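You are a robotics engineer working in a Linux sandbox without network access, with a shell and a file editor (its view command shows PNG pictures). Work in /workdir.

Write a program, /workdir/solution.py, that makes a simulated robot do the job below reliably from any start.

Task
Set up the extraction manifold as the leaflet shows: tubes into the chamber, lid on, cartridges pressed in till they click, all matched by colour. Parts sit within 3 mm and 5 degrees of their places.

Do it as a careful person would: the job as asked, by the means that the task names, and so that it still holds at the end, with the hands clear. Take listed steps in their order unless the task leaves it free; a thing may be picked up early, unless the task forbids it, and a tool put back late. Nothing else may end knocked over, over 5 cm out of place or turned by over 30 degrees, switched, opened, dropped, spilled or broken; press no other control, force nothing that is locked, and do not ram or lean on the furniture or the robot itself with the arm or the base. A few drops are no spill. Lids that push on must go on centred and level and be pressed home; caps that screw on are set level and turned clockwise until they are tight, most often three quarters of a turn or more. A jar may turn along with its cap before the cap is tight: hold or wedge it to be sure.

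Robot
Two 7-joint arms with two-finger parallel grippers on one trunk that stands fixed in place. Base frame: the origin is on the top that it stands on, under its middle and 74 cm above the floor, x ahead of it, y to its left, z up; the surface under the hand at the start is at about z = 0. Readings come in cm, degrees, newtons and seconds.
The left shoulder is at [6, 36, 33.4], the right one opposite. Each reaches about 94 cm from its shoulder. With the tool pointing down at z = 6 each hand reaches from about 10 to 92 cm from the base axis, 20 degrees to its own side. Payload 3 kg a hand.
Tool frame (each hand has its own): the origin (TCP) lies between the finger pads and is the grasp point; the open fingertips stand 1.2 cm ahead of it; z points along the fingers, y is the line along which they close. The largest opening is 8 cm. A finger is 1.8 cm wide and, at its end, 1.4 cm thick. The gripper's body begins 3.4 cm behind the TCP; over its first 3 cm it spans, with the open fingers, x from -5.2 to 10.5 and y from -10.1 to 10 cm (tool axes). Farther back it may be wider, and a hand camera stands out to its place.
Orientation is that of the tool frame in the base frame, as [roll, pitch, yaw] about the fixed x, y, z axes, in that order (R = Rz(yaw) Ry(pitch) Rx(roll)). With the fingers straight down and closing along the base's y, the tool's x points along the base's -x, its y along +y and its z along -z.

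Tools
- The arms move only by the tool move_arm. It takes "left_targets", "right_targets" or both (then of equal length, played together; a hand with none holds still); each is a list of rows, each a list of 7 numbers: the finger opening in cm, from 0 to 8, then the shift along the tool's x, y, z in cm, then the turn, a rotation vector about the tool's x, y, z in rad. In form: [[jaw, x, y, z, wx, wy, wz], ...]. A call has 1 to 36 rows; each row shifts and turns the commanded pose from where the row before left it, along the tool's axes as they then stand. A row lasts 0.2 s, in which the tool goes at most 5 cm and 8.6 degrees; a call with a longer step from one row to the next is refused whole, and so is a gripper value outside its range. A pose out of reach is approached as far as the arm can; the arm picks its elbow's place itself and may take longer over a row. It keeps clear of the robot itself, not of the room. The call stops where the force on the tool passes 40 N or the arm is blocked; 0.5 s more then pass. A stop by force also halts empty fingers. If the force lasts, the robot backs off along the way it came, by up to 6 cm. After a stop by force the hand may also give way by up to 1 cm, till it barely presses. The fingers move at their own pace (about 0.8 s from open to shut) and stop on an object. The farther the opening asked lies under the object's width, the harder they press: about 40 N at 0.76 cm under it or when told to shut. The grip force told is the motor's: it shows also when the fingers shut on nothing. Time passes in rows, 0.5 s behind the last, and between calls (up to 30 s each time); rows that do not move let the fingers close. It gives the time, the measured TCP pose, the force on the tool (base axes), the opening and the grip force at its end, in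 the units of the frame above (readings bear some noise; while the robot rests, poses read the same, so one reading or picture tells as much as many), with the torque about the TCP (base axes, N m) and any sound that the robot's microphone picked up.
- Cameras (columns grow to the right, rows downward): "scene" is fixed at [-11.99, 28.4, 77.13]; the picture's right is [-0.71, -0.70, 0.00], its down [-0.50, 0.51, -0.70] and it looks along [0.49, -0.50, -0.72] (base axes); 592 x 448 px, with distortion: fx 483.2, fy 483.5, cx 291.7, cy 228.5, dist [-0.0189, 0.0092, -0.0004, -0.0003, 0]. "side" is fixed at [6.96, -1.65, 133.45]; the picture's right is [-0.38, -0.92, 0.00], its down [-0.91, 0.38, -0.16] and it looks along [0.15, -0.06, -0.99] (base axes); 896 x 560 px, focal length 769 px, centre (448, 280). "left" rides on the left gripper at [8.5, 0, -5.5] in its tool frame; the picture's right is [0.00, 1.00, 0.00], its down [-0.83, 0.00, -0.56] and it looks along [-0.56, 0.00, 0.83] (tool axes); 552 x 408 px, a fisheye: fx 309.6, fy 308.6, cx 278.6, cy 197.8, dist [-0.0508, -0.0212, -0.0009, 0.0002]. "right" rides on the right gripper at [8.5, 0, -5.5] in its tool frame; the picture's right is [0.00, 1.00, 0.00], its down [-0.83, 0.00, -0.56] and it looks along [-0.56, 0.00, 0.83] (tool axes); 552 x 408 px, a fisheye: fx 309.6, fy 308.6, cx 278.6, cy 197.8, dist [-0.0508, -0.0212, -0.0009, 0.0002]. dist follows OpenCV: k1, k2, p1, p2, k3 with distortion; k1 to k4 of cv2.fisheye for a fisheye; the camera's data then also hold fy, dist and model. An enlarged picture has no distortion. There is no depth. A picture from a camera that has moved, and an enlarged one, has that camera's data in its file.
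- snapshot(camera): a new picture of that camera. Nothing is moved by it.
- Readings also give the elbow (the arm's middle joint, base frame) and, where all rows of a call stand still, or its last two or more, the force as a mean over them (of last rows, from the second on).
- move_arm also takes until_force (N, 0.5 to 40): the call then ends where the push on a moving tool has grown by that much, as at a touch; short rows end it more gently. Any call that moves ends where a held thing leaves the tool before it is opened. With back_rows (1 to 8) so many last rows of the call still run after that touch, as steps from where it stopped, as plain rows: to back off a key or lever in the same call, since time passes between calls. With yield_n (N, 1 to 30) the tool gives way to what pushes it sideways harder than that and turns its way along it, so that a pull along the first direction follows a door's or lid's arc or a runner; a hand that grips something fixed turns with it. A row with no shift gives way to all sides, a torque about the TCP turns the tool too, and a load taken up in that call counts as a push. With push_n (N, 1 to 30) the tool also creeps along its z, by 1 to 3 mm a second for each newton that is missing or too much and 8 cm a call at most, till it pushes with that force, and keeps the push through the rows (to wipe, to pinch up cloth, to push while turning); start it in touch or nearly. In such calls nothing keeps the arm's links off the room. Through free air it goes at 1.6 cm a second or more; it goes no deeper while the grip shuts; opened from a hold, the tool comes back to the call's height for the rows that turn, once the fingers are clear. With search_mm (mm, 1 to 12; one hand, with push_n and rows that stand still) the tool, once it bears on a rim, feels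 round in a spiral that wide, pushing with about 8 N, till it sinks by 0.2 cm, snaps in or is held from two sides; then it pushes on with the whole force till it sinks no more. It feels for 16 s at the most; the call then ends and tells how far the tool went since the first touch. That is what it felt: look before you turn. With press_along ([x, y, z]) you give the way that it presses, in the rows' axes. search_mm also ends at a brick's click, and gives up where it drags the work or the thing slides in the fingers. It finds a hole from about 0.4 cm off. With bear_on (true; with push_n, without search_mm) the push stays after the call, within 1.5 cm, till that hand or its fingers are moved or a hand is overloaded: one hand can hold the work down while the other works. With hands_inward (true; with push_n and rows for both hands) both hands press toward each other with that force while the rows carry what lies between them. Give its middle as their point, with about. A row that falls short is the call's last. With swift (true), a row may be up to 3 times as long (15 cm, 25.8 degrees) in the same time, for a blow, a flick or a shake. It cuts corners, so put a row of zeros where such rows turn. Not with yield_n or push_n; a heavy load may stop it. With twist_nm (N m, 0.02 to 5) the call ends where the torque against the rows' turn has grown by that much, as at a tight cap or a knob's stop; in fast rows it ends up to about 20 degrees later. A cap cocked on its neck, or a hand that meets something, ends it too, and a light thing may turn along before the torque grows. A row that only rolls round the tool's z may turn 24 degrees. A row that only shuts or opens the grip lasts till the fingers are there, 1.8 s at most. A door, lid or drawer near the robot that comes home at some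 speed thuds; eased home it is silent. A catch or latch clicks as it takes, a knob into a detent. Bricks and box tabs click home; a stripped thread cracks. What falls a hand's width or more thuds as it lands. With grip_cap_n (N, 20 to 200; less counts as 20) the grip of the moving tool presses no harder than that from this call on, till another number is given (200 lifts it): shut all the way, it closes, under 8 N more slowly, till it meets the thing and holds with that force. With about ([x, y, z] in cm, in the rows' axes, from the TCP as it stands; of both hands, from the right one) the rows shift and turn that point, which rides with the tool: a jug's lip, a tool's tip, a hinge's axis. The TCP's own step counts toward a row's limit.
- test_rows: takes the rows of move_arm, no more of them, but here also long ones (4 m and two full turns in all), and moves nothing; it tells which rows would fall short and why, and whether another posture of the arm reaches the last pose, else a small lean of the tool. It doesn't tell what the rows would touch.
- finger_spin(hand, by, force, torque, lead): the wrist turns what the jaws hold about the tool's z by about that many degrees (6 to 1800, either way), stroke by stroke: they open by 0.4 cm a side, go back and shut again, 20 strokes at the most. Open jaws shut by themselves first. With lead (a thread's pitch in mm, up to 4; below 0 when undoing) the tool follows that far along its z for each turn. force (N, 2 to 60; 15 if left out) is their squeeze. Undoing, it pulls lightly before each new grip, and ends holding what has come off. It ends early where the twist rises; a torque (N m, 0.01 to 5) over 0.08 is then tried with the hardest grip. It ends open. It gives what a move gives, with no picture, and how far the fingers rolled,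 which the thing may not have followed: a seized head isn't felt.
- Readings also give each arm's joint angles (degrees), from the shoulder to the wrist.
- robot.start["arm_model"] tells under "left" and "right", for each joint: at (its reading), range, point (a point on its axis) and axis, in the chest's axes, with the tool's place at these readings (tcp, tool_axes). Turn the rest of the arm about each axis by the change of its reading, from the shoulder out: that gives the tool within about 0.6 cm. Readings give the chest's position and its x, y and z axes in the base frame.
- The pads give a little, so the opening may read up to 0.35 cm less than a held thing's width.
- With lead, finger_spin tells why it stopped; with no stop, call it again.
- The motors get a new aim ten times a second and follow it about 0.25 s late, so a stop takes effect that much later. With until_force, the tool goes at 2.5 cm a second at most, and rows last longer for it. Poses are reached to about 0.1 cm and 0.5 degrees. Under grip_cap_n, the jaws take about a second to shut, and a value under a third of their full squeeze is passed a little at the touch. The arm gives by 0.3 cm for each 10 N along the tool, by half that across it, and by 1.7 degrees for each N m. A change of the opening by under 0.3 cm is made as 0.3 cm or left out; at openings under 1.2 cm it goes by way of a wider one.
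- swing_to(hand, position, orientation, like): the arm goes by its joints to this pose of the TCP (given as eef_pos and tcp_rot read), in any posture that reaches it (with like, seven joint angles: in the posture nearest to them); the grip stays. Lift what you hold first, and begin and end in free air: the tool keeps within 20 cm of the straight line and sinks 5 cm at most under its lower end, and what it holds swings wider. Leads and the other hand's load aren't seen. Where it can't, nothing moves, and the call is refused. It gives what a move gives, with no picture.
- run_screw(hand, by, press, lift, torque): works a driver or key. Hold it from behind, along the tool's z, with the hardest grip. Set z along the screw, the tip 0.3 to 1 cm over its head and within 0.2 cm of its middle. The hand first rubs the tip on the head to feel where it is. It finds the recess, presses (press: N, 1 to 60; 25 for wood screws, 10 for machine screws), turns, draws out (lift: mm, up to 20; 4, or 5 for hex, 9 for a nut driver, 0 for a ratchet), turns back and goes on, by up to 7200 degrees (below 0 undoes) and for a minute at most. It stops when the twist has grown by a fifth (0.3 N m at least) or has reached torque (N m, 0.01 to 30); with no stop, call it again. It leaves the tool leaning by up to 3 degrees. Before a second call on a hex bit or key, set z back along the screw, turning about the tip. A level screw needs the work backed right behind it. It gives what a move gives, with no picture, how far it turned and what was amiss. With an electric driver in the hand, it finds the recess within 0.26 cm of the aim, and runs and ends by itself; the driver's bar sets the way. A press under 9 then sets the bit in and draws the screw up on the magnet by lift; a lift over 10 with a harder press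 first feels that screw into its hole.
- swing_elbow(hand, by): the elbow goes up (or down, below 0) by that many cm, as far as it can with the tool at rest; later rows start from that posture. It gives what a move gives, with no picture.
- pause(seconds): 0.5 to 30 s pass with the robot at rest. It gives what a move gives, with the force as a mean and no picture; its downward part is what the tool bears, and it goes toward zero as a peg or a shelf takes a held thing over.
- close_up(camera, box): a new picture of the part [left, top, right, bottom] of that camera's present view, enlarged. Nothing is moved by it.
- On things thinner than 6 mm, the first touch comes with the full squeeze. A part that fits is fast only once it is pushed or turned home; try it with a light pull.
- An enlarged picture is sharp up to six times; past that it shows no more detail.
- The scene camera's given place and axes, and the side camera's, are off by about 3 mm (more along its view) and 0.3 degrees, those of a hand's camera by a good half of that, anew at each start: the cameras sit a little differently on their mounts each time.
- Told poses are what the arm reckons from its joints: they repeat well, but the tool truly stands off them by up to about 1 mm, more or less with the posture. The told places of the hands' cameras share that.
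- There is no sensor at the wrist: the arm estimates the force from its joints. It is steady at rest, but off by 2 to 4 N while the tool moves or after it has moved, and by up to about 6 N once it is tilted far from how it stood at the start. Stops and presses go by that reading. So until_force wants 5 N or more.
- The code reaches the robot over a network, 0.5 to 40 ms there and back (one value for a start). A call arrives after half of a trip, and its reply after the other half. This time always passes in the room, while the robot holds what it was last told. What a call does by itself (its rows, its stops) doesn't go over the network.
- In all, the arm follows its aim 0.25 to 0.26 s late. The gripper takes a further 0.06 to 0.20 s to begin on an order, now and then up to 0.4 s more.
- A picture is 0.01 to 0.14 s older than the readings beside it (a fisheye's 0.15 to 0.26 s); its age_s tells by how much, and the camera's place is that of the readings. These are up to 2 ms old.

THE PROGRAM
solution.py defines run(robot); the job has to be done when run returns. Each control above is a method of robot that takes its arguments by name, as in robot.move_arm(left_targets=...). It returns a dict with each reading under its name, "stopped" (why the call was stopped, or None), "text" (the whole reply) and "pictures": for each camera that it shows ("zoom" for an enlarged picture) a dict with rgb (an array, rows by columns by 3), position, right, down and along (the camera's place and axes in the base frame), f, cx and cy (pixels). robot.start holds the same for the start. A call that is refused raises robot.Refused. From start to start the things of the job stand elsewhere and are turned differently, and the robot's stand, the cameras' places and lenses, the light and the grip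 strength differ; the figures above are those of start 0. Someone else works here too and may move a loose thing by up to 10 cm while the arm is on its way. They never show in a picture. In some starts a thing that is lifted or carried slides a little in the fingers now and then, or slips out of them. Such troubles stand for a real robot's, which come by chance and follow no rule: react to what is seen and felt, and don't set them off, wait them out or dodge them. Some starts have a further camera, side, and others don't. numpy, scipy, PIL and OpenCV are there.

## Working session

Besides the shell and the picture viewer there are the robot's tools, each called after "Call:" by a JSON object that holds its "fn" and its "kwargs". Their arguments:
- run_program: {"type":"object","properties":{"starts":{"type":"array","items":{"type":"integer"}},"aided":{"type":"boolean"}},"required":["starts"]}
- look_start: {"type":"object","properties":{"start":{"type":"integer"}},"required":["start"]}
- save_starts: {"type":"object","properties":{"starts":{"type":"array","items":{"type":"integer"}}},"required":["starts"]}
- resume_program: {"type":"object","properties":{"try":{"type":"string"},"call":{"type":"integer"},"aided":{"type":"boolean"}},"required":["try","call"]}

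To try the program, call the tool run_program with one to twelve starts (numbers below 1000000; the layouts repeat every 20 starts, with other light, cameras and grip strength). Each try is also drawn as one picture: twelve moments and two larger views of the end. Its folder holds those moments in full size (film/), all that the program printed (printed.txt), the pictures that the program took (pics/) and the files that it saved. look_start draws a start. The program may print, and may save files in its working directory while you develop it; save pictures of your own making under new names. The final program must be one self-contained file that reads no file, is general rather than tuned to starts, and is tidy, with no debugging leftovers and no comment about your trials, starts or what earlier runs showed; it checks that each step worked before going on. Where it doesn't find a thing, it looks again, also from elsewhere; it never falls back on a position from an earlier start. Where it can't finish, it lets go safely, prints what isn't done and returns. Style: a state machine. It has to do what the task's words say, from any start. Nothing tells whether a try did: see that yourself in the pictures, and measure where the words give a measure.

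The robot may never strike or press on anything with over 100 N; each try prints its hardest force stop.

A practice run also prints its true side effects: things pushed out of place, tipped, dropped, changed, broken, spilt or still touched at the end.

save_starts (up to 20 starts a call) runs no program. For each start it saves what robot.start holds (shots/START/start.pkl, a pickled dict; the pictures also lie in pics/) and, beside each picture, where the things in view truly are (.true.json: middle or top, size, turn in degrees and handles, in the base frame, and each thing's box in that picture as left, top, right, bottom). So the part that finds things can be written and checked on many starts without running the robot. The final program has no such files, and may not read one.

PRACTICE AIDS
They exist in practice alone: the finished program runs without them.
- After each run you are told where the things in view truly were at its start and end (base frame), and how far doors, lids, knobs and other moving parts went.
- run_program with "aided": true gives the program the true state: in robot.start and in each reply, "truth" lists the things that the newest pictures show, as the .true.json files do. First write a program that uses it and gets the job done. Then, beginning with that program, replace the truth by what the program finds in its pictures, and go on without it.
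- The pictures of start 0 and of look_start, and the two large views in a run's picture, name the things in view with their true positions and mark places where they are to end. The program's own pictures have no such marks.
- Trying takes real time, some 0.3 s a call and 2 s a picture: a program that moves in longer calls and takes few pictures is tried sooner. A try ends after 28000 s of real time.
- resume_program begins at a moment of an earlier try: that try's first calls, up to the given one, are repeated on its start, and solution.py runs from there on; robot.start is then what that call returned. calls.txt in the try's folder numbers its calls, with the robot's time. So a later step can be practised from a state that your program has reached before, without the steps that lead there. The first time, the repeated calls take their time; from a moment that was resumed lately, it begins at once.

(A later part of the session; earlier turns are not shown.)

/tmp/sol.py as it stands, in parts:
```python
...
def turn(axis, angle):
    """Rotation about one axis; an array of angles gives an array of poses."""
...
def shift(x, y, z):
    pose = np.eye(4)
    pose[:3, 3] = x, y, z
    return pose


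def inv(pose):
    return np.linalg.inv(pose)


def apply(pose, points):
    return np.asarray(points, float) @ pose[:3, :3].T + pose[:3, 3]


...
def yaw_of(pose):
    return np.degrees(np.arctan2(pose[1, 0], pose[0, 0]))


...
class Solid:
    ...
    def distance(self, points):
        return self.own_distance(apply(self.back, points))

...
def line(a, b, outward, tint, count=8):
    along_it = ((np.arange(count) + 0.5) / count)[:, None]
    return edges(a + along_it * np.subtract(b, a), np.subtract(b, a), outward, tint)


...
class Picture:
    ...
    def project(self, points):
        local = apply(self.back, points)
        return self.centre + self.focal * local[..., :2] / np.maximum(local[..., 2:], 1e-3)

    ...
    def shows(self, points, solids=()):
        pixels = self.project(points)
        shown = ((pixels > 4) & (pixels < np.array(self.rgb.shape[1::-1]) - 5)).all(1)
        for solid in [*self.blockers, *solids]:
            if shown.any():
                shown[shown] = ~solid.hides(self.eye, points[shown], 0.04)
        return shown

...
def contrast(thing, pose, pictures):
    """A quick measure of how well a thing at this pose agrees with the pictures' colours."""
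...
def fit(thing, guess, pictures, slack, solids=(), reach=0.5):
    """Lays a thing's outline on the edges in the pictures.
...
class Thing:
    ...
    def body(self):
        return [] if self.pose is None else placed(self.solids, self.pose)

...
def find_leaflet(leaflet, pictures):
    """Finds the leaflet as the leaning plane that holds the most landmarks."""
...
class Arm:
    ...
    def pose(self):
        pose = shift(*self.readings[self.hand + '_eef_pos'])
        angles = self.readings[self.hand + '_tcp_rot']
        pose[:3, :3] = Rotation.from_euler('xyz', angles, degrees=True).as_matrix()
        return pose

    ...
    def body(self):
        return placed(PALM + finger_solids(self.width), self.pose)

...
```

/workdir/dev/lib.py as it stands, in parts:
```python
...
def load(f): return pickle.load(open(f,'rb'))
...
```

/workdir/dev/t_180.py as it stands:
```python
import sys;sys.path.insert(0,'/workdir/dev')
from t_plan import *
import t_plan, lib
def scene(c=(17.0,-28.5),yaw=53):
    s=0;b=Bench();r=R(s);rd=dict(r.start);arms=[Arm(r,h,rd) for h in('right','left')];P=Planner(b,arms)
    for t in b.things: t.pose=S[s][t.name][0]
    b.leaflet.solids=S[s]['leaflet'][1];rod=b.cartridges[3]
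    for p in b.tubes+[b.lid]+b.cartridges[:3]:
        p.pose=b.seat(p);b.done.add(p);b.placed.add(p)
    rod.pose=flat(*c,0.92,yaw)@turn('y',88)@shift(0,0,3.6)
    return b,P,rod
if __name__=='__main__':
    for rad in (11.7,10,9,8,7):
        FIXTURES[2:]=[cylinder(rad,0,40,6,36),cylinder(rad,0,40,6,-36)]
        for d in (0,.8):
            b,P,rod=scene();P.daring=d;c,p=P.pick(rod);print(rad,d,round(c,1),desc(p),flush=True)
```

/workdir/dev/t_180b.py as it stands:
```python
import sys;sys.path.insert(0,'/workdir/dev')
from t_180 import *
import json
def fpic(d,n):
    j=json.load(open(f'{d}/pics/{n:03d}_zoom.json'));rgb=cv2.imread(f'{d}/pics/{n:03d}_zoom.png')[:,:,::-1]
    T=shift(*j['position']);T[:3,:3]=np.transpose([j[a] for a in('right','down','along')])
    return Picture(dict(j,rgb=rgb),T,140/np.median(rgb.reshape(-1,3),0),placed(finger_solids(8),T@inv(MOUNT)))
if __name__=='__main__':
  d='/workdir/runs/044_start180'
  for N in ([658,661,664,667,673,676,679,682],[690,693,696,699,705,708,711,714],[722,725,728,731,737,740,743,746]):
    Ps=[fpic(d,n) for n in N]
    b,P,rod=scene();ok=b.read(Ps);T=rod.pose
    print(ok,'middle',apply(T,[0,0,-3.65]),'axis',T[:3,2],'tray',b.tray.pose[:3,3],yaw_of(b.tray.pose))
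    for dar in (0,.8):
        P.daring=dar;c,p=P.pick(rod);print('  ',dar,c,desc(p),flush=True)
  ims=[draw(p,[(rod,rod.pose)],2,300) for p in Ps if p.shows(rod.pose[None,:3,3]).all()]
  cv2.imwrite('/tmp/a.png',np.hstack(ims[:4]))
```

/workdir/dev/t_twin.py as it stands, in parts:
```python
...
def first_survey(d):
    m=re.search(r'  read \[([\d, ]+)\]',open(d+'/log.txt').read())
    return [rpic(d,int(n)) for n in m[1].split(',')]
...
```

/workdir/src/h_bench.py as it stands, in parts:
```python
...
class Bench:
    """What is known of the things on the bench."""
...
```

Call:
{"fn": "run_program", "kwargs": {"starts": [193,194,195,196,197,198,199,200,201,202,203,204]}}

```text
start 193: the program ran to its end; ended at 671 s after 432 calls; force stops 0; side effects: none; picture: runs/047_start193/film.png
truly, at the start (base frame, cm): manifold chamber middle [30.9, 5.1, 4.8], turned -138.0 degrees; collection tube middle [24.4, 37.1, 4.6], turned -68.0 degrees; collection tube middle [26.0, 33.0, 4.6], turned -68.0 degrees; collection tube middle [27.6, 29.0, 4.6], turned -68.0 degrees; collection tube middle [29.2, 24.9, 4.6], turned -68.0 degrees; manifold lid middle [22.7, -19.7, 2.6], turned -101.0 degrees; extraction cartridge middle [30.6, -14.5, 4.7], turned -101.0 degrees; extraction cartridge middle [29.8, -18.8, 4.7], turned -101.0 degrees; extraction cartridge middle [28.9, -23.1, 4.7], turned -101.0 degrees; extraction cartridge middle [28.1, -27.5, 4.7], turned -101.0 degrees; manifold leaflet middle [55.5, 10.3, 13.3], turned -93.0 degrees; collection tube holder middle [26.8, 31.0, 1.7], turned -68.0 degrees; lens wipe box middle [59.0, -46.0, 3.5], turned -97.0 degrees; label tape roll middle [59.0, 54.0, 1.0], turned -90.0 degrees
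truly, at the end (base frame, cm): manifold chamber middle [30.9, 5.1, 4.8], turned -138.0 degrees; collection tube middle [30.7, 4.9, 4.8], turned -63.0 degrees; collection tube middle [36.6, 10.2, 4.8], turned 33.0 degrees; collection tube middle [27.8, 2.2, 4.8], turned -130.0 degrees; collection tube middle [33.7, 7.6, 4.8], turned -33.0 degrees; manifold lid middle [32.2, 6.3, 10.8], turned -138.0 degrees; extraction cartridge middle [27.7, 2.2, 15.4], turned -85.0 degrees; extraction cartridge middle [30.7, 4.9, 15.4], turned -115.0 degrees; extraction cartridge middle [33.6, 7.6, 15.4], turned -86.0 degrees; extraction cartridge middle [36.6, 10.3, 15.4], turned -115.0 degrees
The manifold is set up.

start 194: the program ran to its end; ended at 1148 s after 653 calls; force stops 1, the hardest at 47 N; side effects: none; picture: runs/047_start194/film.png
truly, at the start (base frame, cm): manifold chamber middle [27.9, -3.2, 4.8], turned 162.0 degrees; collection tube middle [32.8, 31.4, 4.6], turned -123.0 degrees; collection tube middle [30.5, 27.7, 4.6], turned -123.0 degrees; collection tube middle [28.1, 24.0, 4.6], turned -123.0 degrees; collection tube middle [25.7, 20.3, 4.6], turned -123.0 degrees; manifold lid middle [22.2, -24.6, 2.6], turned -85.0 degrees; extraction cartridge middle [28.4, -17.5, 4.7], turned -85.0 degrees; extraction cartridge middle [28.8, -21.9, 4.7], turned -85.0 degrees; extraction cartridge middle [29.1, -26.3, 4.7], turned -85.0 degrees; extraction cartridge middle [29.5, -30.6, 4.7], turned -85.0 degrees; manifold leaflet middle [55.8, -2.7, 13.3], turned -90.0 degrees; lens wipe box middle [59.0, -51.0, 3.5], turned -97.0 degrees; label tape roll middle [59.0, 49.0, 1.0], turned -90.0 degrees; collection tube holder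 middle [29.3, 25.8, 1.7], turned -123.0 degrees
truly, at the end (base frame, cm): manifold chamber middle [27.9, -3.2, 4.8], turned 162.0 degrees; collection tube middle [27.7, -3.1, 4.8], turned -95.0 degrees; collection tube middle [35.3, -5.6, 4.8], turned -141.0 degrees; collection tube middle [23.9, -1.9, 4.8], turned -155.0 degrees; collection tube middle [31.5, -4.4, 4.8], turned -126.0 degrees; manifold lid middle [29.6, -3.7, 10.8], turned 162.0 degrees; extraction cartridge middle [23.9, -1.8, 15.4], turned -101.0 degrees; extraction cartridge middle [27.6, -3.1, 15.4], turned -56.0 degrees; extraction cartridge middle [31.4, -4.3, 15.4], turned -176.0 degrees; extraction cartridge middle [35.2, -5.6, 15.4], turned -38.0 degrees
align: the yellow cartridge is not seen in the fingers
align: the yellow cartridge is not seen in the fingers
align: the yellow cartridge is not seen in the fingers
align: the yellow cartridge is not seen in the fingers
inspect: the yellow cartridge is not where it was
fetch: the yellow cartridge is not where it was
The manifold is set up.

start 195: the program ran to its end; ended at 731 s after 451 calls; force stops 0; side effects: none; picture: runs/047_start195/film.png
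truly, at the start (base frame, cm): manifold chamber middle [24.7, 8.0, 4.8], turned -97.0 degrees; collection tube middle [26.8, 40.3, 4.6], turned -108.0 degrees; collection tube middle [25.4, 36.1, 4.6], turned -108.0 degrees; collection tube middle [24.0, 32.0, 4.6], turned -108.0 degrees; collection tube middle [22.6, 27.8, 4.6], turned -108.0 degrees; manifold lid middle [22.7, -15.5, 2.6], turned -89.0 degrees; extraction cartridge middle [29.4, -8.8, 4.7], turned -89.0 degrees; extraction cartridge middle [29.5, -13.2, 4.7], turned -89.0 degrees; extraction cartridge middle [30.5, -19.3, 1.6], turned -46.0 degrees; extraction cartridge middle [29.5, -27.2, 1.2], turned -118.0 degrees; manifold leaflet middle [49.4, -1.5, 13.3], turned -85.0 degrees; label tape roll middle [59.0, 59.0, 1.0], turned -90.0 degrees; collection tube holder middle [24.7, 34.1, 1.7], turned -108.0 degrees; cartridge holder middle [24.3, -15.4, 1.0], turned -89.0 degrees; lens wipe box middle [59.0, -41.0, 3.5], turned -97.0 degrees
truly, at the end (base frame, cm): manifold chamber middle [24.7, 8.0, 4.8], turned -97.0 degrees; collection tube middle [24.7, 7.7, 4.8], turned 20.0 degrees; collection tube middle [25.6, 15.7, 4.8], turned -54.0 degrees; collection tube middle [24.2, 3.8, 4.8], turned 140.0 degrees; collection tube middle [25.1, 11.7, 4.8], turned -84.0 degrees; manifold lid middle [24.9, 9.7, 10.8], turned -97.0 degrees; extraction cartridge middle [24.2, 3.7, 15.4], turned -150.0 degrees; extraction cartridge middle [24.6, 7.7, 15.4], turned -74.0 degrees; extraction cartridge middle [25.1, 11.6, 15.4], turned -180.0 degrees; extraction cartridge middle [25.5, 15.7, 15.4], turned 94.0 degrees
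The manifold is set up.

start 196: the program ran to its end; ended at 756 s after 452 calls; force stops 0; side effects: none; picture: runs/047_start196/film.png
truly, at the start (base frame, cm): manifold chamber middle [24.0, -3.1, 4.8], turned 171.0 degrees; collection tube middle [27.5, 29.1, 4.6], turned -109.0 degrees; collection tube middle [26.0, 24.9, 4.6], turned -109.0 degrees; collection tube middle [24.6, 20.8, 4.6], turned -109.0 degrees; collection tube middle [23.1, 16.6, 4.6], turned -109.0 degrees; manifold lid middle [23.1, -30.6, 2.6], turned 82.0 degrees; extraction cartridge middle [30.5, -25.0, 1.6], turned 162.0 degrees; extraction cartridge middle [31.3, -30.9, 4.7], turned -97.0 degrees; extraction cartridge middle [30.7, -35.2, 4.7], turned -97.0 degrees; extraction cartridge middle [30.2, -39.6, 4.7], turned -97.0 degrees; manifold leaflet middle [53.9, -2.7, 13.3], turned -93.0 degrees; lens wipe box middle [59.0, -56.0, 3.5], turned -97.0 degrees; cartridge holder middle [25.9, -32.4, 1.0], turned -97.0 degrees
truly, at the end (base frame, cm): manifold chamber middle [24.0, -3.1, 4.8], turned 171.0 degrees; collection tube middle [23.7, -3.1, 4.8], turned -104.0 degrees; collection tube middle [31.6, -4.4, 4.8], turned -148.0 degrees; collection tube middle [19.7, -2.5, 4.8], turned -118.0 degrees; collection tube middle [27.6, -3.7, 4.8], turned -102.0 degrees; manifold lid middle [25.6, -3.4, 10.8], turned 171.0 degrees; extraction cartridge middle [19.7, -2.6, 15.4], turned -127.0 degrees; extraction cartridge middle [23.7, -3.1, 15.4], turned -104.0 degrees; extraction cartridge middle [27.6, -3.8, 15.4], turned -67.0 degrees; extraction cartridge middle [31.6, -4.3, 15.4], turned -107.0 degrees
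The manifold is set up.

start 197: the program ran to its end; ended at 704 s after 439 calls; force stops 0; side effects: none; picture: runs/047_start197/film.png
truly, at the start (base frame, cm): manifold chamber middle [30.7, -2.7, 4.8], turned 21.0 degrees; collection tube middle [28.0, 29.0, 4.6], turned -67.0 degrees; collection tube middle [29.7, 25.0, 4.6], turned -67.0 degrees; collection tube middle [31.5, 20.9, 4.6], turned -67.0 degrees; collection tube middle [33.2, 16.9, 4.6], turned -67.0 degrees; manifold lid middle [27.2, -27.5, 2.6], turned -87.0 degrees; extraction cartridge middle [33.6, -20.5, 4.7], turned -87.0 degrees; extraction cartridge middle [33.8, -24.9, 4.7], turned -87.0 degrees; extraction cartridge middle [34.1, -29.3, 4.7], turned -87.0 degrees; extraction cartridge middle [34.7, -37.3, 1.6], turned -103.0 degrees; manifold leaflet middle [60.0, 3.4, 13.3], turned -85.0 degrees; lens wipe box middle [64.0, -56.0, 3.5], turned -97.0 degrees; cartridge holder middle [28.8, -27.4, 1.0], turned -87.0 degrees; collection tube holder middle [30.6, 23.0, 1.7], turned -67.0 degrees
truly, at the end (base frame, cm): manifold chamber middle [30.7, -2.7, 4.8], turned 21.0 degrees; collection tube middle [31.0, -2.6, 4.8], turned -60.0 degrees; collection tube middle [23.5, -5.5, 4.8], turned -46.0 degrees; collection tube middle [34.7, -1.2, 4.8], turned -119.0 degrees; collection tube middle [27.3, -4.0, 4.8], turned -60.0 degrees; manifold lid middle [29.1, -3.4, 10.8], turned 21.0 degrees; extraction cartridge middle [34.7, -1.3, 15.4], turned -68.0 degrees; extraction cartridge middle [30.9, -2.7, 15.4], turned -106.0 degrees; extraction cartridge middle [27.2, -4.1, 15.4], turned -92.0 degrees; extraction cartridge middle [23.5, -5.5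, 15.4], turned 133.0 degrees
The manifold is set up.

start 198: the program ran to its end; ended at 880 s after 509 calls; force stops 0; side effects: none; picture: runs/047_start198/film.png
truly, at the start (base frame, cm): manifold chamber middle [26.1, 0.6, 4.8], turned 86.0 degrees; collection tube middle [28.0, 34.1, 4.6], turned -83.0 degrees; collection tube middle [28.6, 29.8, 4.6], turned -83.0 degrees; collection tube middle [29.1, 25.4, 4.6], turned -83.0 degrees; collection tube middle [29.7, 21.0, 4.6], turned -83.0 degrees; manifold lid middle [25.1, -26.3, 2.6], turned -84.0 degrees; extraction cartridge middle [32.2, -16.6, 1.6], turned 54.0 degrees; extraction cartridge middle [33.1, -20.4, 1.5], turned 108.0 degrees; extraction cartridge middle [32.1, -27.8, 4.7], turned -84.0 degrees; extraction cartridge middle [33.5, -37.8, 0.9], turned -65.0 degrees; manifold leaflet middle [52.4, -4.0, 13.3], turned -91.0 degrees; collection tube holder middle [28.8, 27.6, 1.7], turned -83.0 degrees; cartridge holder middle [26.7, -26.1, 1.0], turned -84.0 degrees; label tape roll middle [59.0, 49.0, 1.0], turned -90.0 degrees; lens wipe box middle [59.0, -51.0, 3.5], turned -97.0 degrees
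truly, at the end (base frame, cm): manifold chamber middle [26.2, 0.6, 4.8], turned 86.0 degrees; collection tube middle [26.2, 0.8, 4.8], turned -56.0 degrees; collection tube middle [25.7, -7.2, 4.8], turned -16.0 degrees; collection tube middle [26.4, 4.8, 4.8], turned -55.0 degrees; collection tube middle [25.9, -3.2, 4.8], turned -42.0 degrees; manifold lid middle [26.0, -1.2, 10.8], turned 86.0 degrees; extraction cartridge middle [26.4, 4.8, 15.4], turned 139.0 degrees; extraction cartridge middle [26.1, 0.7, 15.4], turned -126.0 degrees; extraction cartridge middle [25.9, -3.2, 15.4], turned -88.0 degrees; extraction cartridge middle [25.6, -7.2, 15.4], turned -76.0 degrees
The manifold is set up.

start 199: the program ran to its end; ended at 839 s after 480 calls; force stops 0; side effects: none; picture: runs/047_start199/film.png
truly, at the start (base frame, cm): manifold chamber middle [27.6, 4.5, 4.8], turned -32.0 degrees; collection tube middle [27.0, 38.5, 4.6], turned -94.0 degrees; collection tube middle [26.7, 34.1, 4.6], turned -94.0 degrees; collection tube middle [26.4, 29.7, 4.6], turned -94.0 degrees; collection tube middle [26.1, 25.3, 4.6], turned -94.0 degrees; manifold lid middle [22.6, -19.6, 2.6], turned -95.0 degrees; extraction cartridge middle [31.7, -8.1, 0.9], turned 97.0 degrees; extraction cartridge middle [29.6, -18.1, 4.7], turned -95.0 degrees; extraction cartridge middle [29.2, -22.5, 4.7], turned -95.0 degrees; extraction cartridge middle [29.7, -29.3, 1.6], turned -7.0 degrees; manifold leaflet middle [54.7, 5.0, 13.3], turned -91.0 degrees; label tape roll middle [59.0, 54.0, 1.0], turned -90.0 degrees; collection tube holder middle [26.6, 31.9, 1.7], turned -94.0 degrees
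truly, at the end (base frame, cm): manifold chamber middle [27.6, 4.5, 4.8], turned -32.0 degrees; collection tube middle [27.8, 4.4, 4.8], turned -80.0 degrees; collection tube middle [21.0, 8.5, 4.8], turned 101.0 degrees; collection tube middle [31.2, 2.3, 4.8], turned -66.0 degrees; collection tube middle [24.4, 6.5, 4.8], turned -95.0 degrees; manifold lid middle [26.1, 5.4, 10.8], turned -32.0 degrees; extraction cartridge middle [31.3, 2.3, 15.4], turned 161.0 degrees; extraction cartridge middle [27.8, 4.3, 15.4], turned -159.0 degrees; extraction cartridge middle [24.4, 6.4, 15.4], turned 171.0 degrees; extraction cartridge middle [21.0, 8.5, 15.4], turned 161.0 degrees
The manifold is set up.

start 200: the program ran to its end; ended at 724 s after 456 calls; force stops 0; side effects: none; picture: runs/047_start200/film.png
truly, at the start (base frame, cm): manifold chamber middle [34.9, -14.6, 4.8], turned -1.0 degrees; collection tube middle [27.5, 15.6, 4.6], turned -65.0 degrees; collection tube middle [29.4, 11.6, 4.6], turned -65.0 degrees; collection tube middle [31.2, 7.6, 4.6], turned -65.0 degrees; collection tube middle [33.1, 3.7, 4.6], turned -65.0 degrees; manifold lid middle [28.7, -32.7, 2.6], turned -109.0 degrees; extraction cartridge middle [37.2, -28.7, 4.7], turned -109.0 degrees; extraction cartridge middle [35.8, -32.8, 4.7], turned -109.0 degrees; extraction cartridge middle [34.4, -37.0, 4.7], turned -109.0 degrees; extraction cartridge middle [33.0, -41.1, 4.7], turned -109.0 degrees; manifold leaflet middle [58.9, -12.5, 13.3], turned -93.0 degrees; cartridge holder middle [30.2, -33.2, 1.0], turned -109.0 degrees; collection tube holder middle [30.3, 9.6, 1.7], turned -65.0 degrees; lens wipe box middle [64.0, -61.0, 3.5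], turned -97.0 degrees
truly, at the end (base frame, cm): manifold chamber middle [34.9, -14.7, 4.8], turned -1.0 degrees; collection tube middle [35.2, -14.7, 4.8], turned -65.0 degrees; collection tube middle [27.1, -14.6, 4.8], turned -66.0 degrees; collection tube middle [39.1, -14.7, 4.8], turned 11.0 degrees; collection tube middle [31.1, -14.6, 4.8], turned -109.0 degrees; manifold lid middle [33.1, -14.6, 10.8], turned -1.0 degrees; extraction cartridge middle [39.1, -14.7, 15.4], turned -90.0 degrees; extraction cartridge middle [35.1, -14.6, 15.4], turned -159.0 degrees; extraction cartridge middle [31.1, -14.5, 15.4], turned -35.0 degrees; extraction cartridge middle [27.1, -14.5, 15.4], turned -68.0 degrees
The manifold is set up.

start 201: the program ran to its end; ended at 1847 s after 968 calls; force stops 0; side effects: none; picture: runs/047_start201/film.png
truly, at the start (base frame, cm): manifold chamber middle [28.7, 9.1, 4.8], turned 60.0 degrees; collection tube middle [35.4, 41.7, 4.6], turned -94.0 degrees; collection tube middle [35.1, 37.3, 4.6], turned -94.0 degrees; collection tube middle [34.8, 32.9, 4.6], turned -94.0 degrees; collection tube middle [34.5, 28.5, 4.6], turned -94.0 degrees; manifold lid middle [27.9, -18.9, 2.6], turned -87.0 degrees; extraction cartridge middle [34.4, -11.9, 4.7], turned -87.0 degrees; extraction cartridge middle [34.6, -16.3, 4.7], turned -87.0 degrees; extraction cartridge middle [34.8, -20.7, 4.7], turned -87.0 degrees; extraction cartridge middle [35.1, -25.1, 4.7], turned -87.0 degrees; manifold leaflet middle [57.8, 12.1, 13.3], turned -101.0 degrees; collection tube holder middle [34.9, 35.1, 1.7], turned -94.0 degrees; label tape roll middle [64.0, 59.0, 1.0], turned -90.0 degrees; cartridge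 holder middle [29.5, -18.8, 1.0], turned -87.0 degrees; lens wipe box middle [64.0, -41.0, 3.5], turned -97.0 degrees
truly, at the end (base frame, cm): manifold chamber middle [28.7, 9.1, 4.8], turned 60.0 degrees; collection tube middle [28.9, 9.3, 4.8], turned -167.0 degrees; collection tube middle [24.7, 2.4, 4.8], turned -95.0 degrees; collection tube middle [30.8, 12.8, 4.8], turned -106.0 degrees; collection tube middle [26.8, 5.8, 4.8], turned -170.0 degrees; manifold lid middle [27.7, 7.6, 10.8], turned 60.0 degrees; extraction cartridge middle [44.0, -7.6, 0.9], turned 71.0 degrees; extraction cartridge middle [28.8, 9.3, 15.4], turned -68.0 degrees; extraction cartridge middle [26.8, 5.9, 15.4], turned -74.0 degrees; extraction cartridge middle [24.7, 2.4, 15.4], turned -66.0 degrees
fetch: the blue cartridge slipped out of the fingers
choose: the blue cartridge is not found
choose: the blue cartridge cannot be reached
choose: the blue cartridge is not found
inspect: the blue cartridge is not where it was
choose: the blue cartridge is not found
choose: the blue cartridge is not found
choose: the blue cartridge is not found
Not done: blue cartridge.

start 202: the program ran to its end; ended at 769 s after 451 calls; force stops 0; side effects: none; picture: runs/047_start202/film.png
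truly, at the start (base frame, cm): manifold chamber middle [29.7, 0.4, 4.8], turned -153.0 degrees; collection tube middle [32.7, 33.0, 4.6], turned -100.0 degrees; collection tube middle [31.9, 28.7, 4.6], turned -100.0 degrees; collection tube middle [31.2, 24.3, 4.6], turned -100.0 degrees; collection tube middle [30.4, 20.0, 4.6], turned -100.0 degrees; manifold lid middle [24.2, -29.4, 2.6], turned 81.0 degrees; extraction cartridge middle [31.9, -14.9, 1.4], turned -175.0 degrees; extraction cartridge middle [32.0, -23.3, 4.7], turned -91.0 degrees; extraction cartridge middle [32.0, -27.7, 4.7], turned -91.0 degrees; extraction cartridge middle [32.8, -33.7, 1.6], turned 103.0 degrees; manifold leaflet middle [55.4, 7.7, 13.3], turned -89.0 degrees; collection tube holder middle [31.6, 26.5, 1.7], turned -100.0 degrees; label tape roll middle [59.0, 49.0, 1.0], turned -90.0 degrees; cartridge holder middle [26.8, -25.5, 1.0], turned -91.0 degrees
truly, at the end (base frame, cm): manifold chamber middle [29.7, 0.4, 4.8], turned -153.0 degrees; collection tube middle [29.4, 0.3, 4.8], turned -46.0 degrees; collection tube middle [36.6, 4.0, 4.8], turned -76.0 degrees; collection tube middle [25.9, -1.5, 4.8], turned -105.0 degrees; collection tube middle [33.0, 2.2, 4.8], turned -61.0 degrees; manifold lid middle [31.2, 1.3, 10.8], turned -153.0 degrees; extraction cartridge middle [25.8, -1.5, 15.4], turned 87.0 degrees; extraction cartridge middle [29.4, 0.3, 15.4], turned -90.0 degrees; extraction cartridge middle [32.9, 2.2, 15.4], turned -107.0 degrees; extraction cartridge middle [36.5, 4.0, 15.4], turned 140.0 degrees
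The manifold is set up.

start 203: the program ran to its end; ended at 819 s after 469 calls; force stops 0; side effects: none; picture: runs/047_start203/film.png
truly, at the start (base frame, cm): manifold chamber middle [25.6, 4.9, 4.8], turned -151.0 degrees; collection tube middle [25.1, 36.1, 4.6], turned -75.0 degrees; collection tube middle [26.2, 31.8, 4.6], turned -75.0 degrees; collection tube middle [27.4, 27.6, 4.6], turned -75.0 degrees; collection tube middle [28.6, 23.4, 4.6], turned -75.0 degrees; manifold lid middle [22.8, -21.9, 2.6], turned -86.0 degrees; extraction cartridge middle [29.4, -8.4, 0.9], turned 85.0 degrees; extraction cartridge middle [29.5, -19.2, 4.7], turned -86.0 degrees; extraction cartridge middle [29.8, -23.6, 4.7], turned -86.0 degrees; extraction cartridge middle [31.7, -30.2, 1.6], turned -95.0 degrees; manifold leaflet middle [54.2, 16.3, 13.3], turned -81.0 degrees; label tape roll middle [59.0, 54.0, 1.0], turned -90.0 degrees; collection tube holder middle [26.8, 29.7, 1.7], turned -75.0 degrees; cartridge holder middle [24.4, -21.8, 1.0], turned -86.0 degrees
truly, at the end (base frame, cm): manifold chamber middle [25.6, 4.9, 4.8], turned -151.0 degrees; collection tube middle [25.4, 4.8, 4.8], turned -76.0 degrees; collection tube middle [32.4, 8.6, 4.8], turned -76.0 degrees; collection tube middle [21.8, 2.9, 4.8], turned -107.0 degrees; collection tube middle [28.9, 6.7, 4.8], turned -46.0 degrees; manifold lid middle [27.0, 5.8, 10.8], turned -151.0 degrees; extraction cartridge middle [21.5, 3.0, 15.4], turned 3.0 degrees; extraction cartridge middle [25.3, 4.8, 15.4], turned 115.0 degrees; extraction cartridge middle [28.8, 6.7, 15.4], turned -100.0 degrees; extraction cartridge middle [32.3, 8.6, 15.4],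 turned 85.0 degrees
set_down: the right hand does not get where it is needed
The manifold is set up.

start 204: the program ran to its end; ended at 1028 s after 558 calls; force stops 0; side effects: none; picture: runs/047_start204/film.png
truly, at the start (base frame, cm): manifold chamber middle [26.5, -7.4, 4.8], turned 135.0 degrees; collection tube middle [23.6, 28.3, 4.6], turned -83.0 degrees; collection tube middle [24.1, 24.0, 4.6], turned -83.0 degrees; collection tube middle [24.6, 19.6, 4.6], turned -83.0 degrees; collection tube middle [25.1, 15.2, 4.6], turned -83.0 degrees; manifold lid middle [23.0, -31.0, 2.6], turned -83.0 degrees; extraction cartridge middle [28.9, -23.5, 4.7], turned -82.0 degrees; extraction cartridge middle [29.4, -27.9, 4.7], turned -82.0 degrees; extraction cartridge middle [30.8, -34.7, 1.8], turned 97.0 degrees; extraction cartridge middle [31.8, -37.9, 1.6], turned -25.0 degrees; manifold leaflet middle [53.1, -10.0, 13.3], turned -82.0 degrees; lens wipe box middle [59.0, -56.0, 3.5], turned -97.0 degrees; cartridge holder middle [24.6, -30.8, 1.0], turned -82.0 degrees; label tape roll middle [59.0, 44.0, 1.0], turned -90.0 degrees
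truly, at the end (base frame, cm): manifold chamber middle [26.5, -7.4, 4.8], turned 135.0 degrees; collection tube middle [26.4, -7.3, 4.8], turned 30.0 degrees; collection tube middle [32.0, -12.9, 4.8], turned -145.0 degrees; collection tube middle [23.5, -4.4, 4.8], turned 7.0 degrees; collection tube middle [29.2, -10.0, 4.8], turned -100.0 degrees; manifold lid middle [27.8, -8.5, 10.8], turned 135.0 degrees; extraction cartridge middle [23.5, -4.3, 15.4], turned -164.0 degrees; extraction cartridge middle [26.4, -7.1, 15.4], turned -109.0 degrees; extraction cartridge middle [29.2, -9.9, 15.4], turned 158.0 degrees; extraction cartridge middle [32.1, -12.8, 15.4], turned 23.0 degrees
set_down: the yellow cartridge slipped out of the fingers
set_down: the red cartridge slipped out of the fingers
The manifold is set up.
```

```bash
cd /workdir && md5sum solution.py dev/final_v1.py && cat runs/047_start201/printed.txt && ls runs/047_start201/film && ls runs/047_start201/pics | grep zoom.png | tail -130 | sed 's/_zoom.png//' | tr '\n' ' '
```

```text
ec395a613bdf26518e8abd7de644cc9d  solution.py
ec395a613bdf26518e8abd7de644cc9d  dev/final_v1.py
fetch: the blue cartridge slipped out of the fingers
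choose: the blue cartridge is not found
choose: the blue cartridge cannot be reached
choose: the blue cartridge is not found
inspect: the blue cartridge is not where it was
choose: the blue cartridge is not found
choose: the blue cartridge is not found
choose: the blue cartridge is not found
Not done: blue cartridge.
00_0s.png
01_47s.png
02_110s.png
03_178s.png
04_286s.png
05_442s.png
06_628s.png
07_867s.png
08_1080s.png
09_1335s.png
10_1559s.png
11_1847s.png
506 511 519 523 530 533 540 545 548 555 558 561 565 571 574 577 580 588 591 594 597 603 606 609 612 615 619 622 625 631 634 637 640 643 647 650 653 659 662 665 668 676 679 682 685 691 694 697 700 704 707 710 713 719 722 725 728 731 734 738 741 747 750 753 756 763 766 773 776 779 782 788 791 795 798 801 804 807 810 816 819 822 825 829 832 835 838 844 847 850 853 861 864 867 870 876 879 882 885 888 891 894 897 904 907 910 913 916 919 922 925 931 934 937 940 948 951 954 957 963 966 969 972 975 978 981 984 990 994 997 
```

View /workdir/runs/047_start201/film.png

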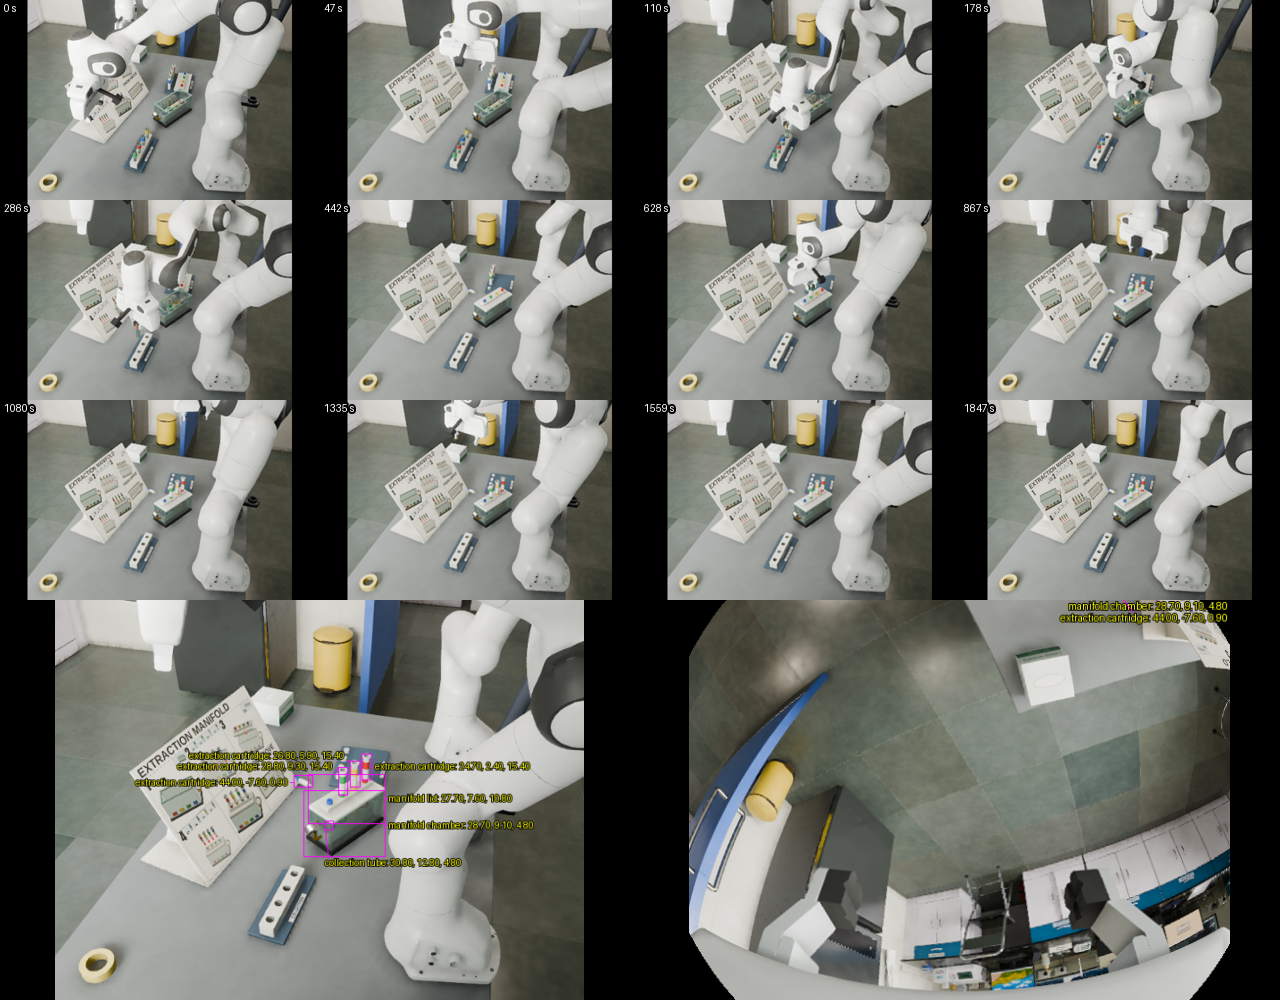

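```bash
cd /workdir && export OMP_NUM_THREADS=1 OPENBLAS_NUM_THREADS=1 && cat > dev/t_201.py <<'E'
import sys;sys.path.insert(0,'/workdir/dev')
from t_180b import *
d='/workdir/runs/047_start201'
NS=sorted(int(f[:-9]) for f in os.listdir(d+'/pics') if f.endswith('zoom.png'))
if __name__=='__main__':
    ims=[]
    for n in [n for n in NS if 550<n<780]:
        p=fpic(d,n);c=np.array([[44,-7.6,.9]])
        if p.shows(c).all():
            u=p.project(c)[0];r=p.focal*8/np.linalg.norm(c-p.eye)
            im=cv2.resize(cv2.getRectSubPix(np.clip(p.rgb[:,:,::-1],0,255).astype(np.uint8),(int(2*r),int(2*r)),tuple(u)),(250,250),interpolation=cv2.INTER_CUBIC)
            cv2.putText(im,f'{n} {p.eye.round()}',(2,14),0,.45,(255,0,255),1);ims.append(im)
    print(len(ims));ims=ims[:15]
    while len(ims)%5: ims.append(0*ims[0])
    cv2.imwrite('/tmp/a.png',np.vstack([np.hstack(ims[i:i+5]) for i in range(0,len(ims),5)]))
E
python3 dev/t_201.py
```

```text
47
```

View /tmp/a.png

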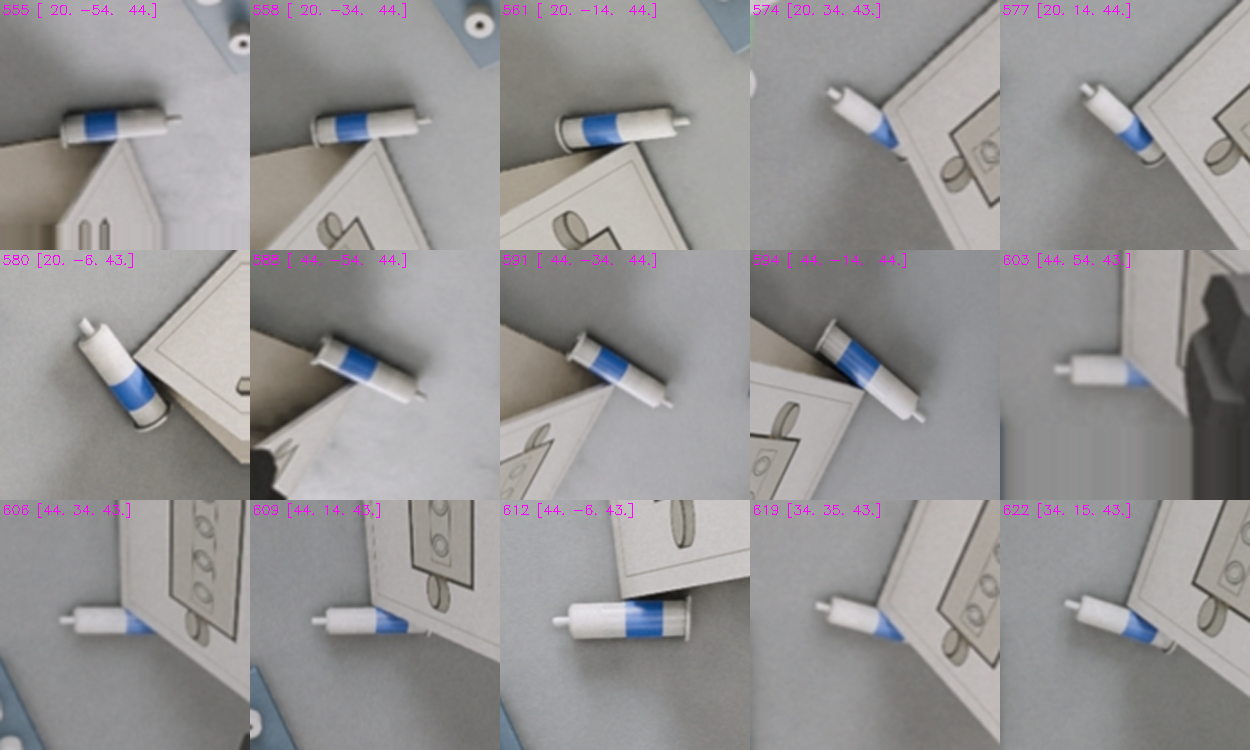

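```bash
cd /workdir && export OMP_NUM_THREADS=1 OPENBLAS_NUM_THREADS=1 && python3 - <<'E'
import sys;sys.path.insert(0,'/workdir/dev')
from t_201 import *
for s in range(20):
    t=[x for f in glob.glob(f'/workdir/shots/{s}/**/*.true.json',recursive=True) for x in (lambda j:j if isinstance(j,list) else j.get('things',j))(json.load(open(f))) if 'leaflet' in x['name']]
    L=S[s]['leaflet'];so=L[1][0]
    if t and s<20:
        c=apply(inv(L[0]),t[0]['centre']);print(s,{k:v for k,v in t[0].items() if k in('size','turn','yaw','tilt')} ,'centre local',c.round(1),'model y',(so.low[1]-c[1]).round(1),(so.high[1]-c[1]).round(1),'yaw',round(yaw_of(L[0])))
Ps=[fpic(d,n) for n in (555,558,561,565,571,574,577,580)]
b=Bench();print(find_leaflet(b.leaflet,Ps),yaw_of(b.leaflet.pose));c=np.array([[44.9,-7.9,.9]])
print('band hidden by the model:',[not p.shows(c,b.leaflet.body())[0] for p in Ps],'distance',b.leaflet.body()[0].distance(c))
E
```

```text
0 {'size': [42.0, 19.3, 26.5], 'yaw': -93.0, 'tilt': 0} centre local [10.  -9.4 13.3] model y -26.1 23.6 yaw -3
1 {'size': [42.0, 19.3, 26.5], 'yaw': -101.0, 'tilt': 0} centre local [ 9.8 22.9 13.3] model y -26.5 23.6 yaw -11
2 {'size': [42.0, 19.3, 26.5], 'yaw': -89.0, 'tilt': 0} centre local [10.   6.7 13.3] model y -23.2 23.0 yaw 1
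3 {'size': [42.0, 19.3, 26.5], 'yaw': -81.0, 'tilt': 0} centre local [10.   7.7 13.3] model y -26.4 23.5 yaw 9
4 {'size': [42.0, 19.3, 26.5], 'yaw': -82.0, 'tilt': 0} centre local [  9.9 -18.2  13.3] model y -22.6 23.9 yaw 9
5 {'size': [42.0, 19.3, 26.5], 'yaw': -85.0, 'tilt': 0} centre local [10.2 -6.4 13.3] model y -22.9 23.6 yaw 5
6 {'size': [42.0, 19.3, 26.5], 'yaw': -87.0, 'tilt': 0} centre local [ 9.8  2.9 13.3] model y -23.3 23.1 yaw 3
7 {'size': [42.0, 19.3, 26.5], 'yaw': -90.0, 'tilt': 0} centre local [ 9.7 -3.4 13.3] model y -22.8 23.9 yaw 0
8 {'size': [42.0, 19.3, 26.5], 'yaw': -97.0, 'tilt': 0} centre local [10.1  4.8 13.3] model y -22.9 23.2 yaw -7
9 {'size': [42.0, 19.3, 26.5], 'yaw': -94.0, 'tilt': 0} centre local [ 9.9 -9.8 13.3] model y -22.7 24.9 yaw -4
10 {'size': [42.0, 19.3, 26.5], 'yaw': -98.0, 'tilt': 0} centre local [10.1 -1.3 13.3] model y -24.7 23.6 yaw -8
11 {'size': [42.0, 19.3, 26.5], 'yaw': -90.0, 'tilt': 0} centre local [ 10.  -16.1  13.3] model y -23.2 33.3 yaw 0
12 {'size': [42.0, 19.3, 26.5], 'yaw': -98.0, 'tilt': 0} centre local [10.1  3.9 13.3] model y -23.4 23.8 yaw -7
13 {'size': [42.0, 19.3, 26.5], 'yaw': -93.0, 'tilt': 0} centre local [ 9.9 13.2 13.3] model y -27.4 22.9 yaw -3
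14 {'size': [42.0, 19.3, 26.5], 'yaw': -90.0, 'tilt': 0} centre local [ 9.8 -2.7 13.3] model y -23.1 23.2 yaw 0
15 {'size': [42.0, 19.3, 26.5], 'yaw': -85.0, 'tilt': 0} centre local [10.  -5.8 13.3] model y -22.6 23.6 yaw 5
16 {'size': [42.0, 19.3, 26.5], 'yaw': -93.0, 'tilt': 0} centre local [10.1 -0.8 13.3] model y -22.7 23.7 yaw -2
17 {'size': [42.0, 19.3, 26.5], 'yaw': -85.0, 'tilt': 0} centre local [ 9.9 -1.8 13.3] model y -23.0 23.2 yaw 5
18 {'size': [42.0, 19.3, 26.5], 'yaw': -91.0, 'tilt': 0} centre local [ 9.9 -3.1 13.3] model y -22.8 23.9 yaw -1
19 {'size': [42.0, 19.3, 26.5], 'yaw': -91.0, 'tilt': 0} centre local [10.3  6.  13.3] model y -26.0 23.1 yaw -1
True -11.0
band hidden by the model: [True, True, True, True, True, True, True, True] distance [-0.776]
```

```bash
cd /workdir && export OMP_NUM_THREADS=1 OPENBLAS_NUM_THREADS=1 && cat > dev/t_leaf.py <<'E'
import sys;sys.path.insert(0,'/workdir/dev')
from t_twin import *
import json,time
TR={}
for s in range(20):
    TR[s]=[x for f in glob.glob(f'/workdir/shots/{s}/**/*.true.json',recursive=True) for x in (lambda j:j if isinstance(j,list) else j.get('things',j))(json.load(open(f))) if 'leaflet' in x['name']][0]['centre']
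class L2(Leaflet):
    def outline(self, eye):
        up = 29.7 * turn('y', self.LEAN)[:3, 2]
        return np.vstack([line(np.array([0, y, 0]), up + [0, y, 0], (0, y, 0), TINT, 30) for y in (-21, 21)])
def one(d):
    global TINT
    s=int(d.split('start')[1])%20;P=first_survey(d);L=L2('l')
    if not find_leaflet(L,P): return print(d,'none')
    so=L.solids[0];o=[]
    for TINT in ('light','any'):
        t=time.time()
        G=sorted((L.pose@shift(0,y,0) for y in np.arange(so.low[1]+21,so.high[1]-21,0.25)),key=lambda g:-contrast(L,g,P))
        R_=[fit(L,g,P,(0.3,0.5,0.1,0.2,0.5,1)) for g in G[:3]];p,sh,h=max(R_,key=lambda r:r[1])
        w=max(fit(L,p@shift(0,y,0),P,(0.3,0.5,0.1,0.2,0.5,1))[1] for y in(-4,-2,2,4))
        o+=[apply(inv(p),TR[s])[1],apply(inv(G[0]),TR[s])[1],sh,w]
    return o
if __name__=='__main__':
    from multiprocessing import Pool
    D=[d for a in sys.argv[1:] for d in sorted(glob.glob(f'/workdir/runs/{a}*')) if os.path.exists(d+'/fits.pkl')]
    A=np.array([r for r in Pool(2).map(one,D,1) if r]);print(len(A));print('light: err, coarse err, share, wrong share | any');print(np.percentile(A,[0,5,25,50,75,95,100],axis=0).round(2))
E
time python3 dev/t_leaf.py 030 037 038 042 043
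```

```text
60
light: err, coarse err, share, wrong share | any
[[-0.21 -0.37  0.44  0.12 -0.2  -0.3   0.42  0.18]
 [-0.17 -0.23  0.63  0.14 -0.17 -0.2   0.66  0.19]
 [-0.08 -0.1   0.71  0.17 -0.08 -0.09  0.77  0.22]
 [-0.03 -0.03  0.8   0.2  -0.03 -0.02  0.85  0.27]
 [ 0.02  0.02  0.86  0.22  0.02  0.05  0.88  0.38]
 [ 0.09  0.16  0.93  0.27  0.1   0.19  0.94  0.49]
 [14.36 14.5   0.96  0.53 27.8  28.    0.96  0.52]]
real	0m35.214s
user	1m3.955s
sys	0m3.157s
```

```bash
cd /workdir && md5sum solution.py && export OMP_NUM_THREADS=1 OPENBLAS_NUM_THREADS=1 && sed -i 's/^    return o$/    if abs(o[0])>.3 or o[2]<.62: print(d[-12:],np.round(o,2),"plane centre",apply(inv(L.pose),TR[s]).round(1),"yaw",round(yaw_of(L.pose)),"span",so.low[1].round(1),so.high[1].round(1))\n    return o/' dev/t_leaf.py && python3 dev/t_leaf.py 030 031 037 038 042 043 028
```

```text
ec395a613bdf26518e8abd7de644cc9d  solution.py
038_start146 [-0.06 -0.08  0.59  0.2  -0.05 -0.08  0.83  0.23] plane centre [ 9.8  2.9 13.3] yaw 3 span -19.8 26.1
038_start148 [-0.02  0.01  0.56  0.2  -0.01  0.01  0.68  0.24] plane centre [10.3  4.8 13.3] yaw -7 span -22.0 28.0
042_start163 [14.36 14.5   0.44  0.17 27.8  28.    0.42  0.22] plane centre [10.2  7.7 13.3] yaw 9 span -50.8 23.9
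80
light: err, coarse err, share, wrong share | any
[[-0.21 -0.37  0.44  0.1  -0.2  -0.3   0.42  0.18]
 [-0.17 -0.22  0.63  0.13 -0.17 -0.2   0.68  0.2 ]
 [-0.07 -0.11  0.73  0.17 -0.07 -0.1   0.78  0.23]
 [-0.02 -0.03  0.8   0.2  -0.02 -0.02  0.84  0.27]
 [ 0.03  0.03  0.87  0.22  0.03  0.06  0.88  0.38]
 [ 0.09  0.16  0.93  0.35  0.1   0.19  0.94  0.5 ]
 [14.36 14.5   0.96  0.53 27.8  28.    0.96  0.52]]
```

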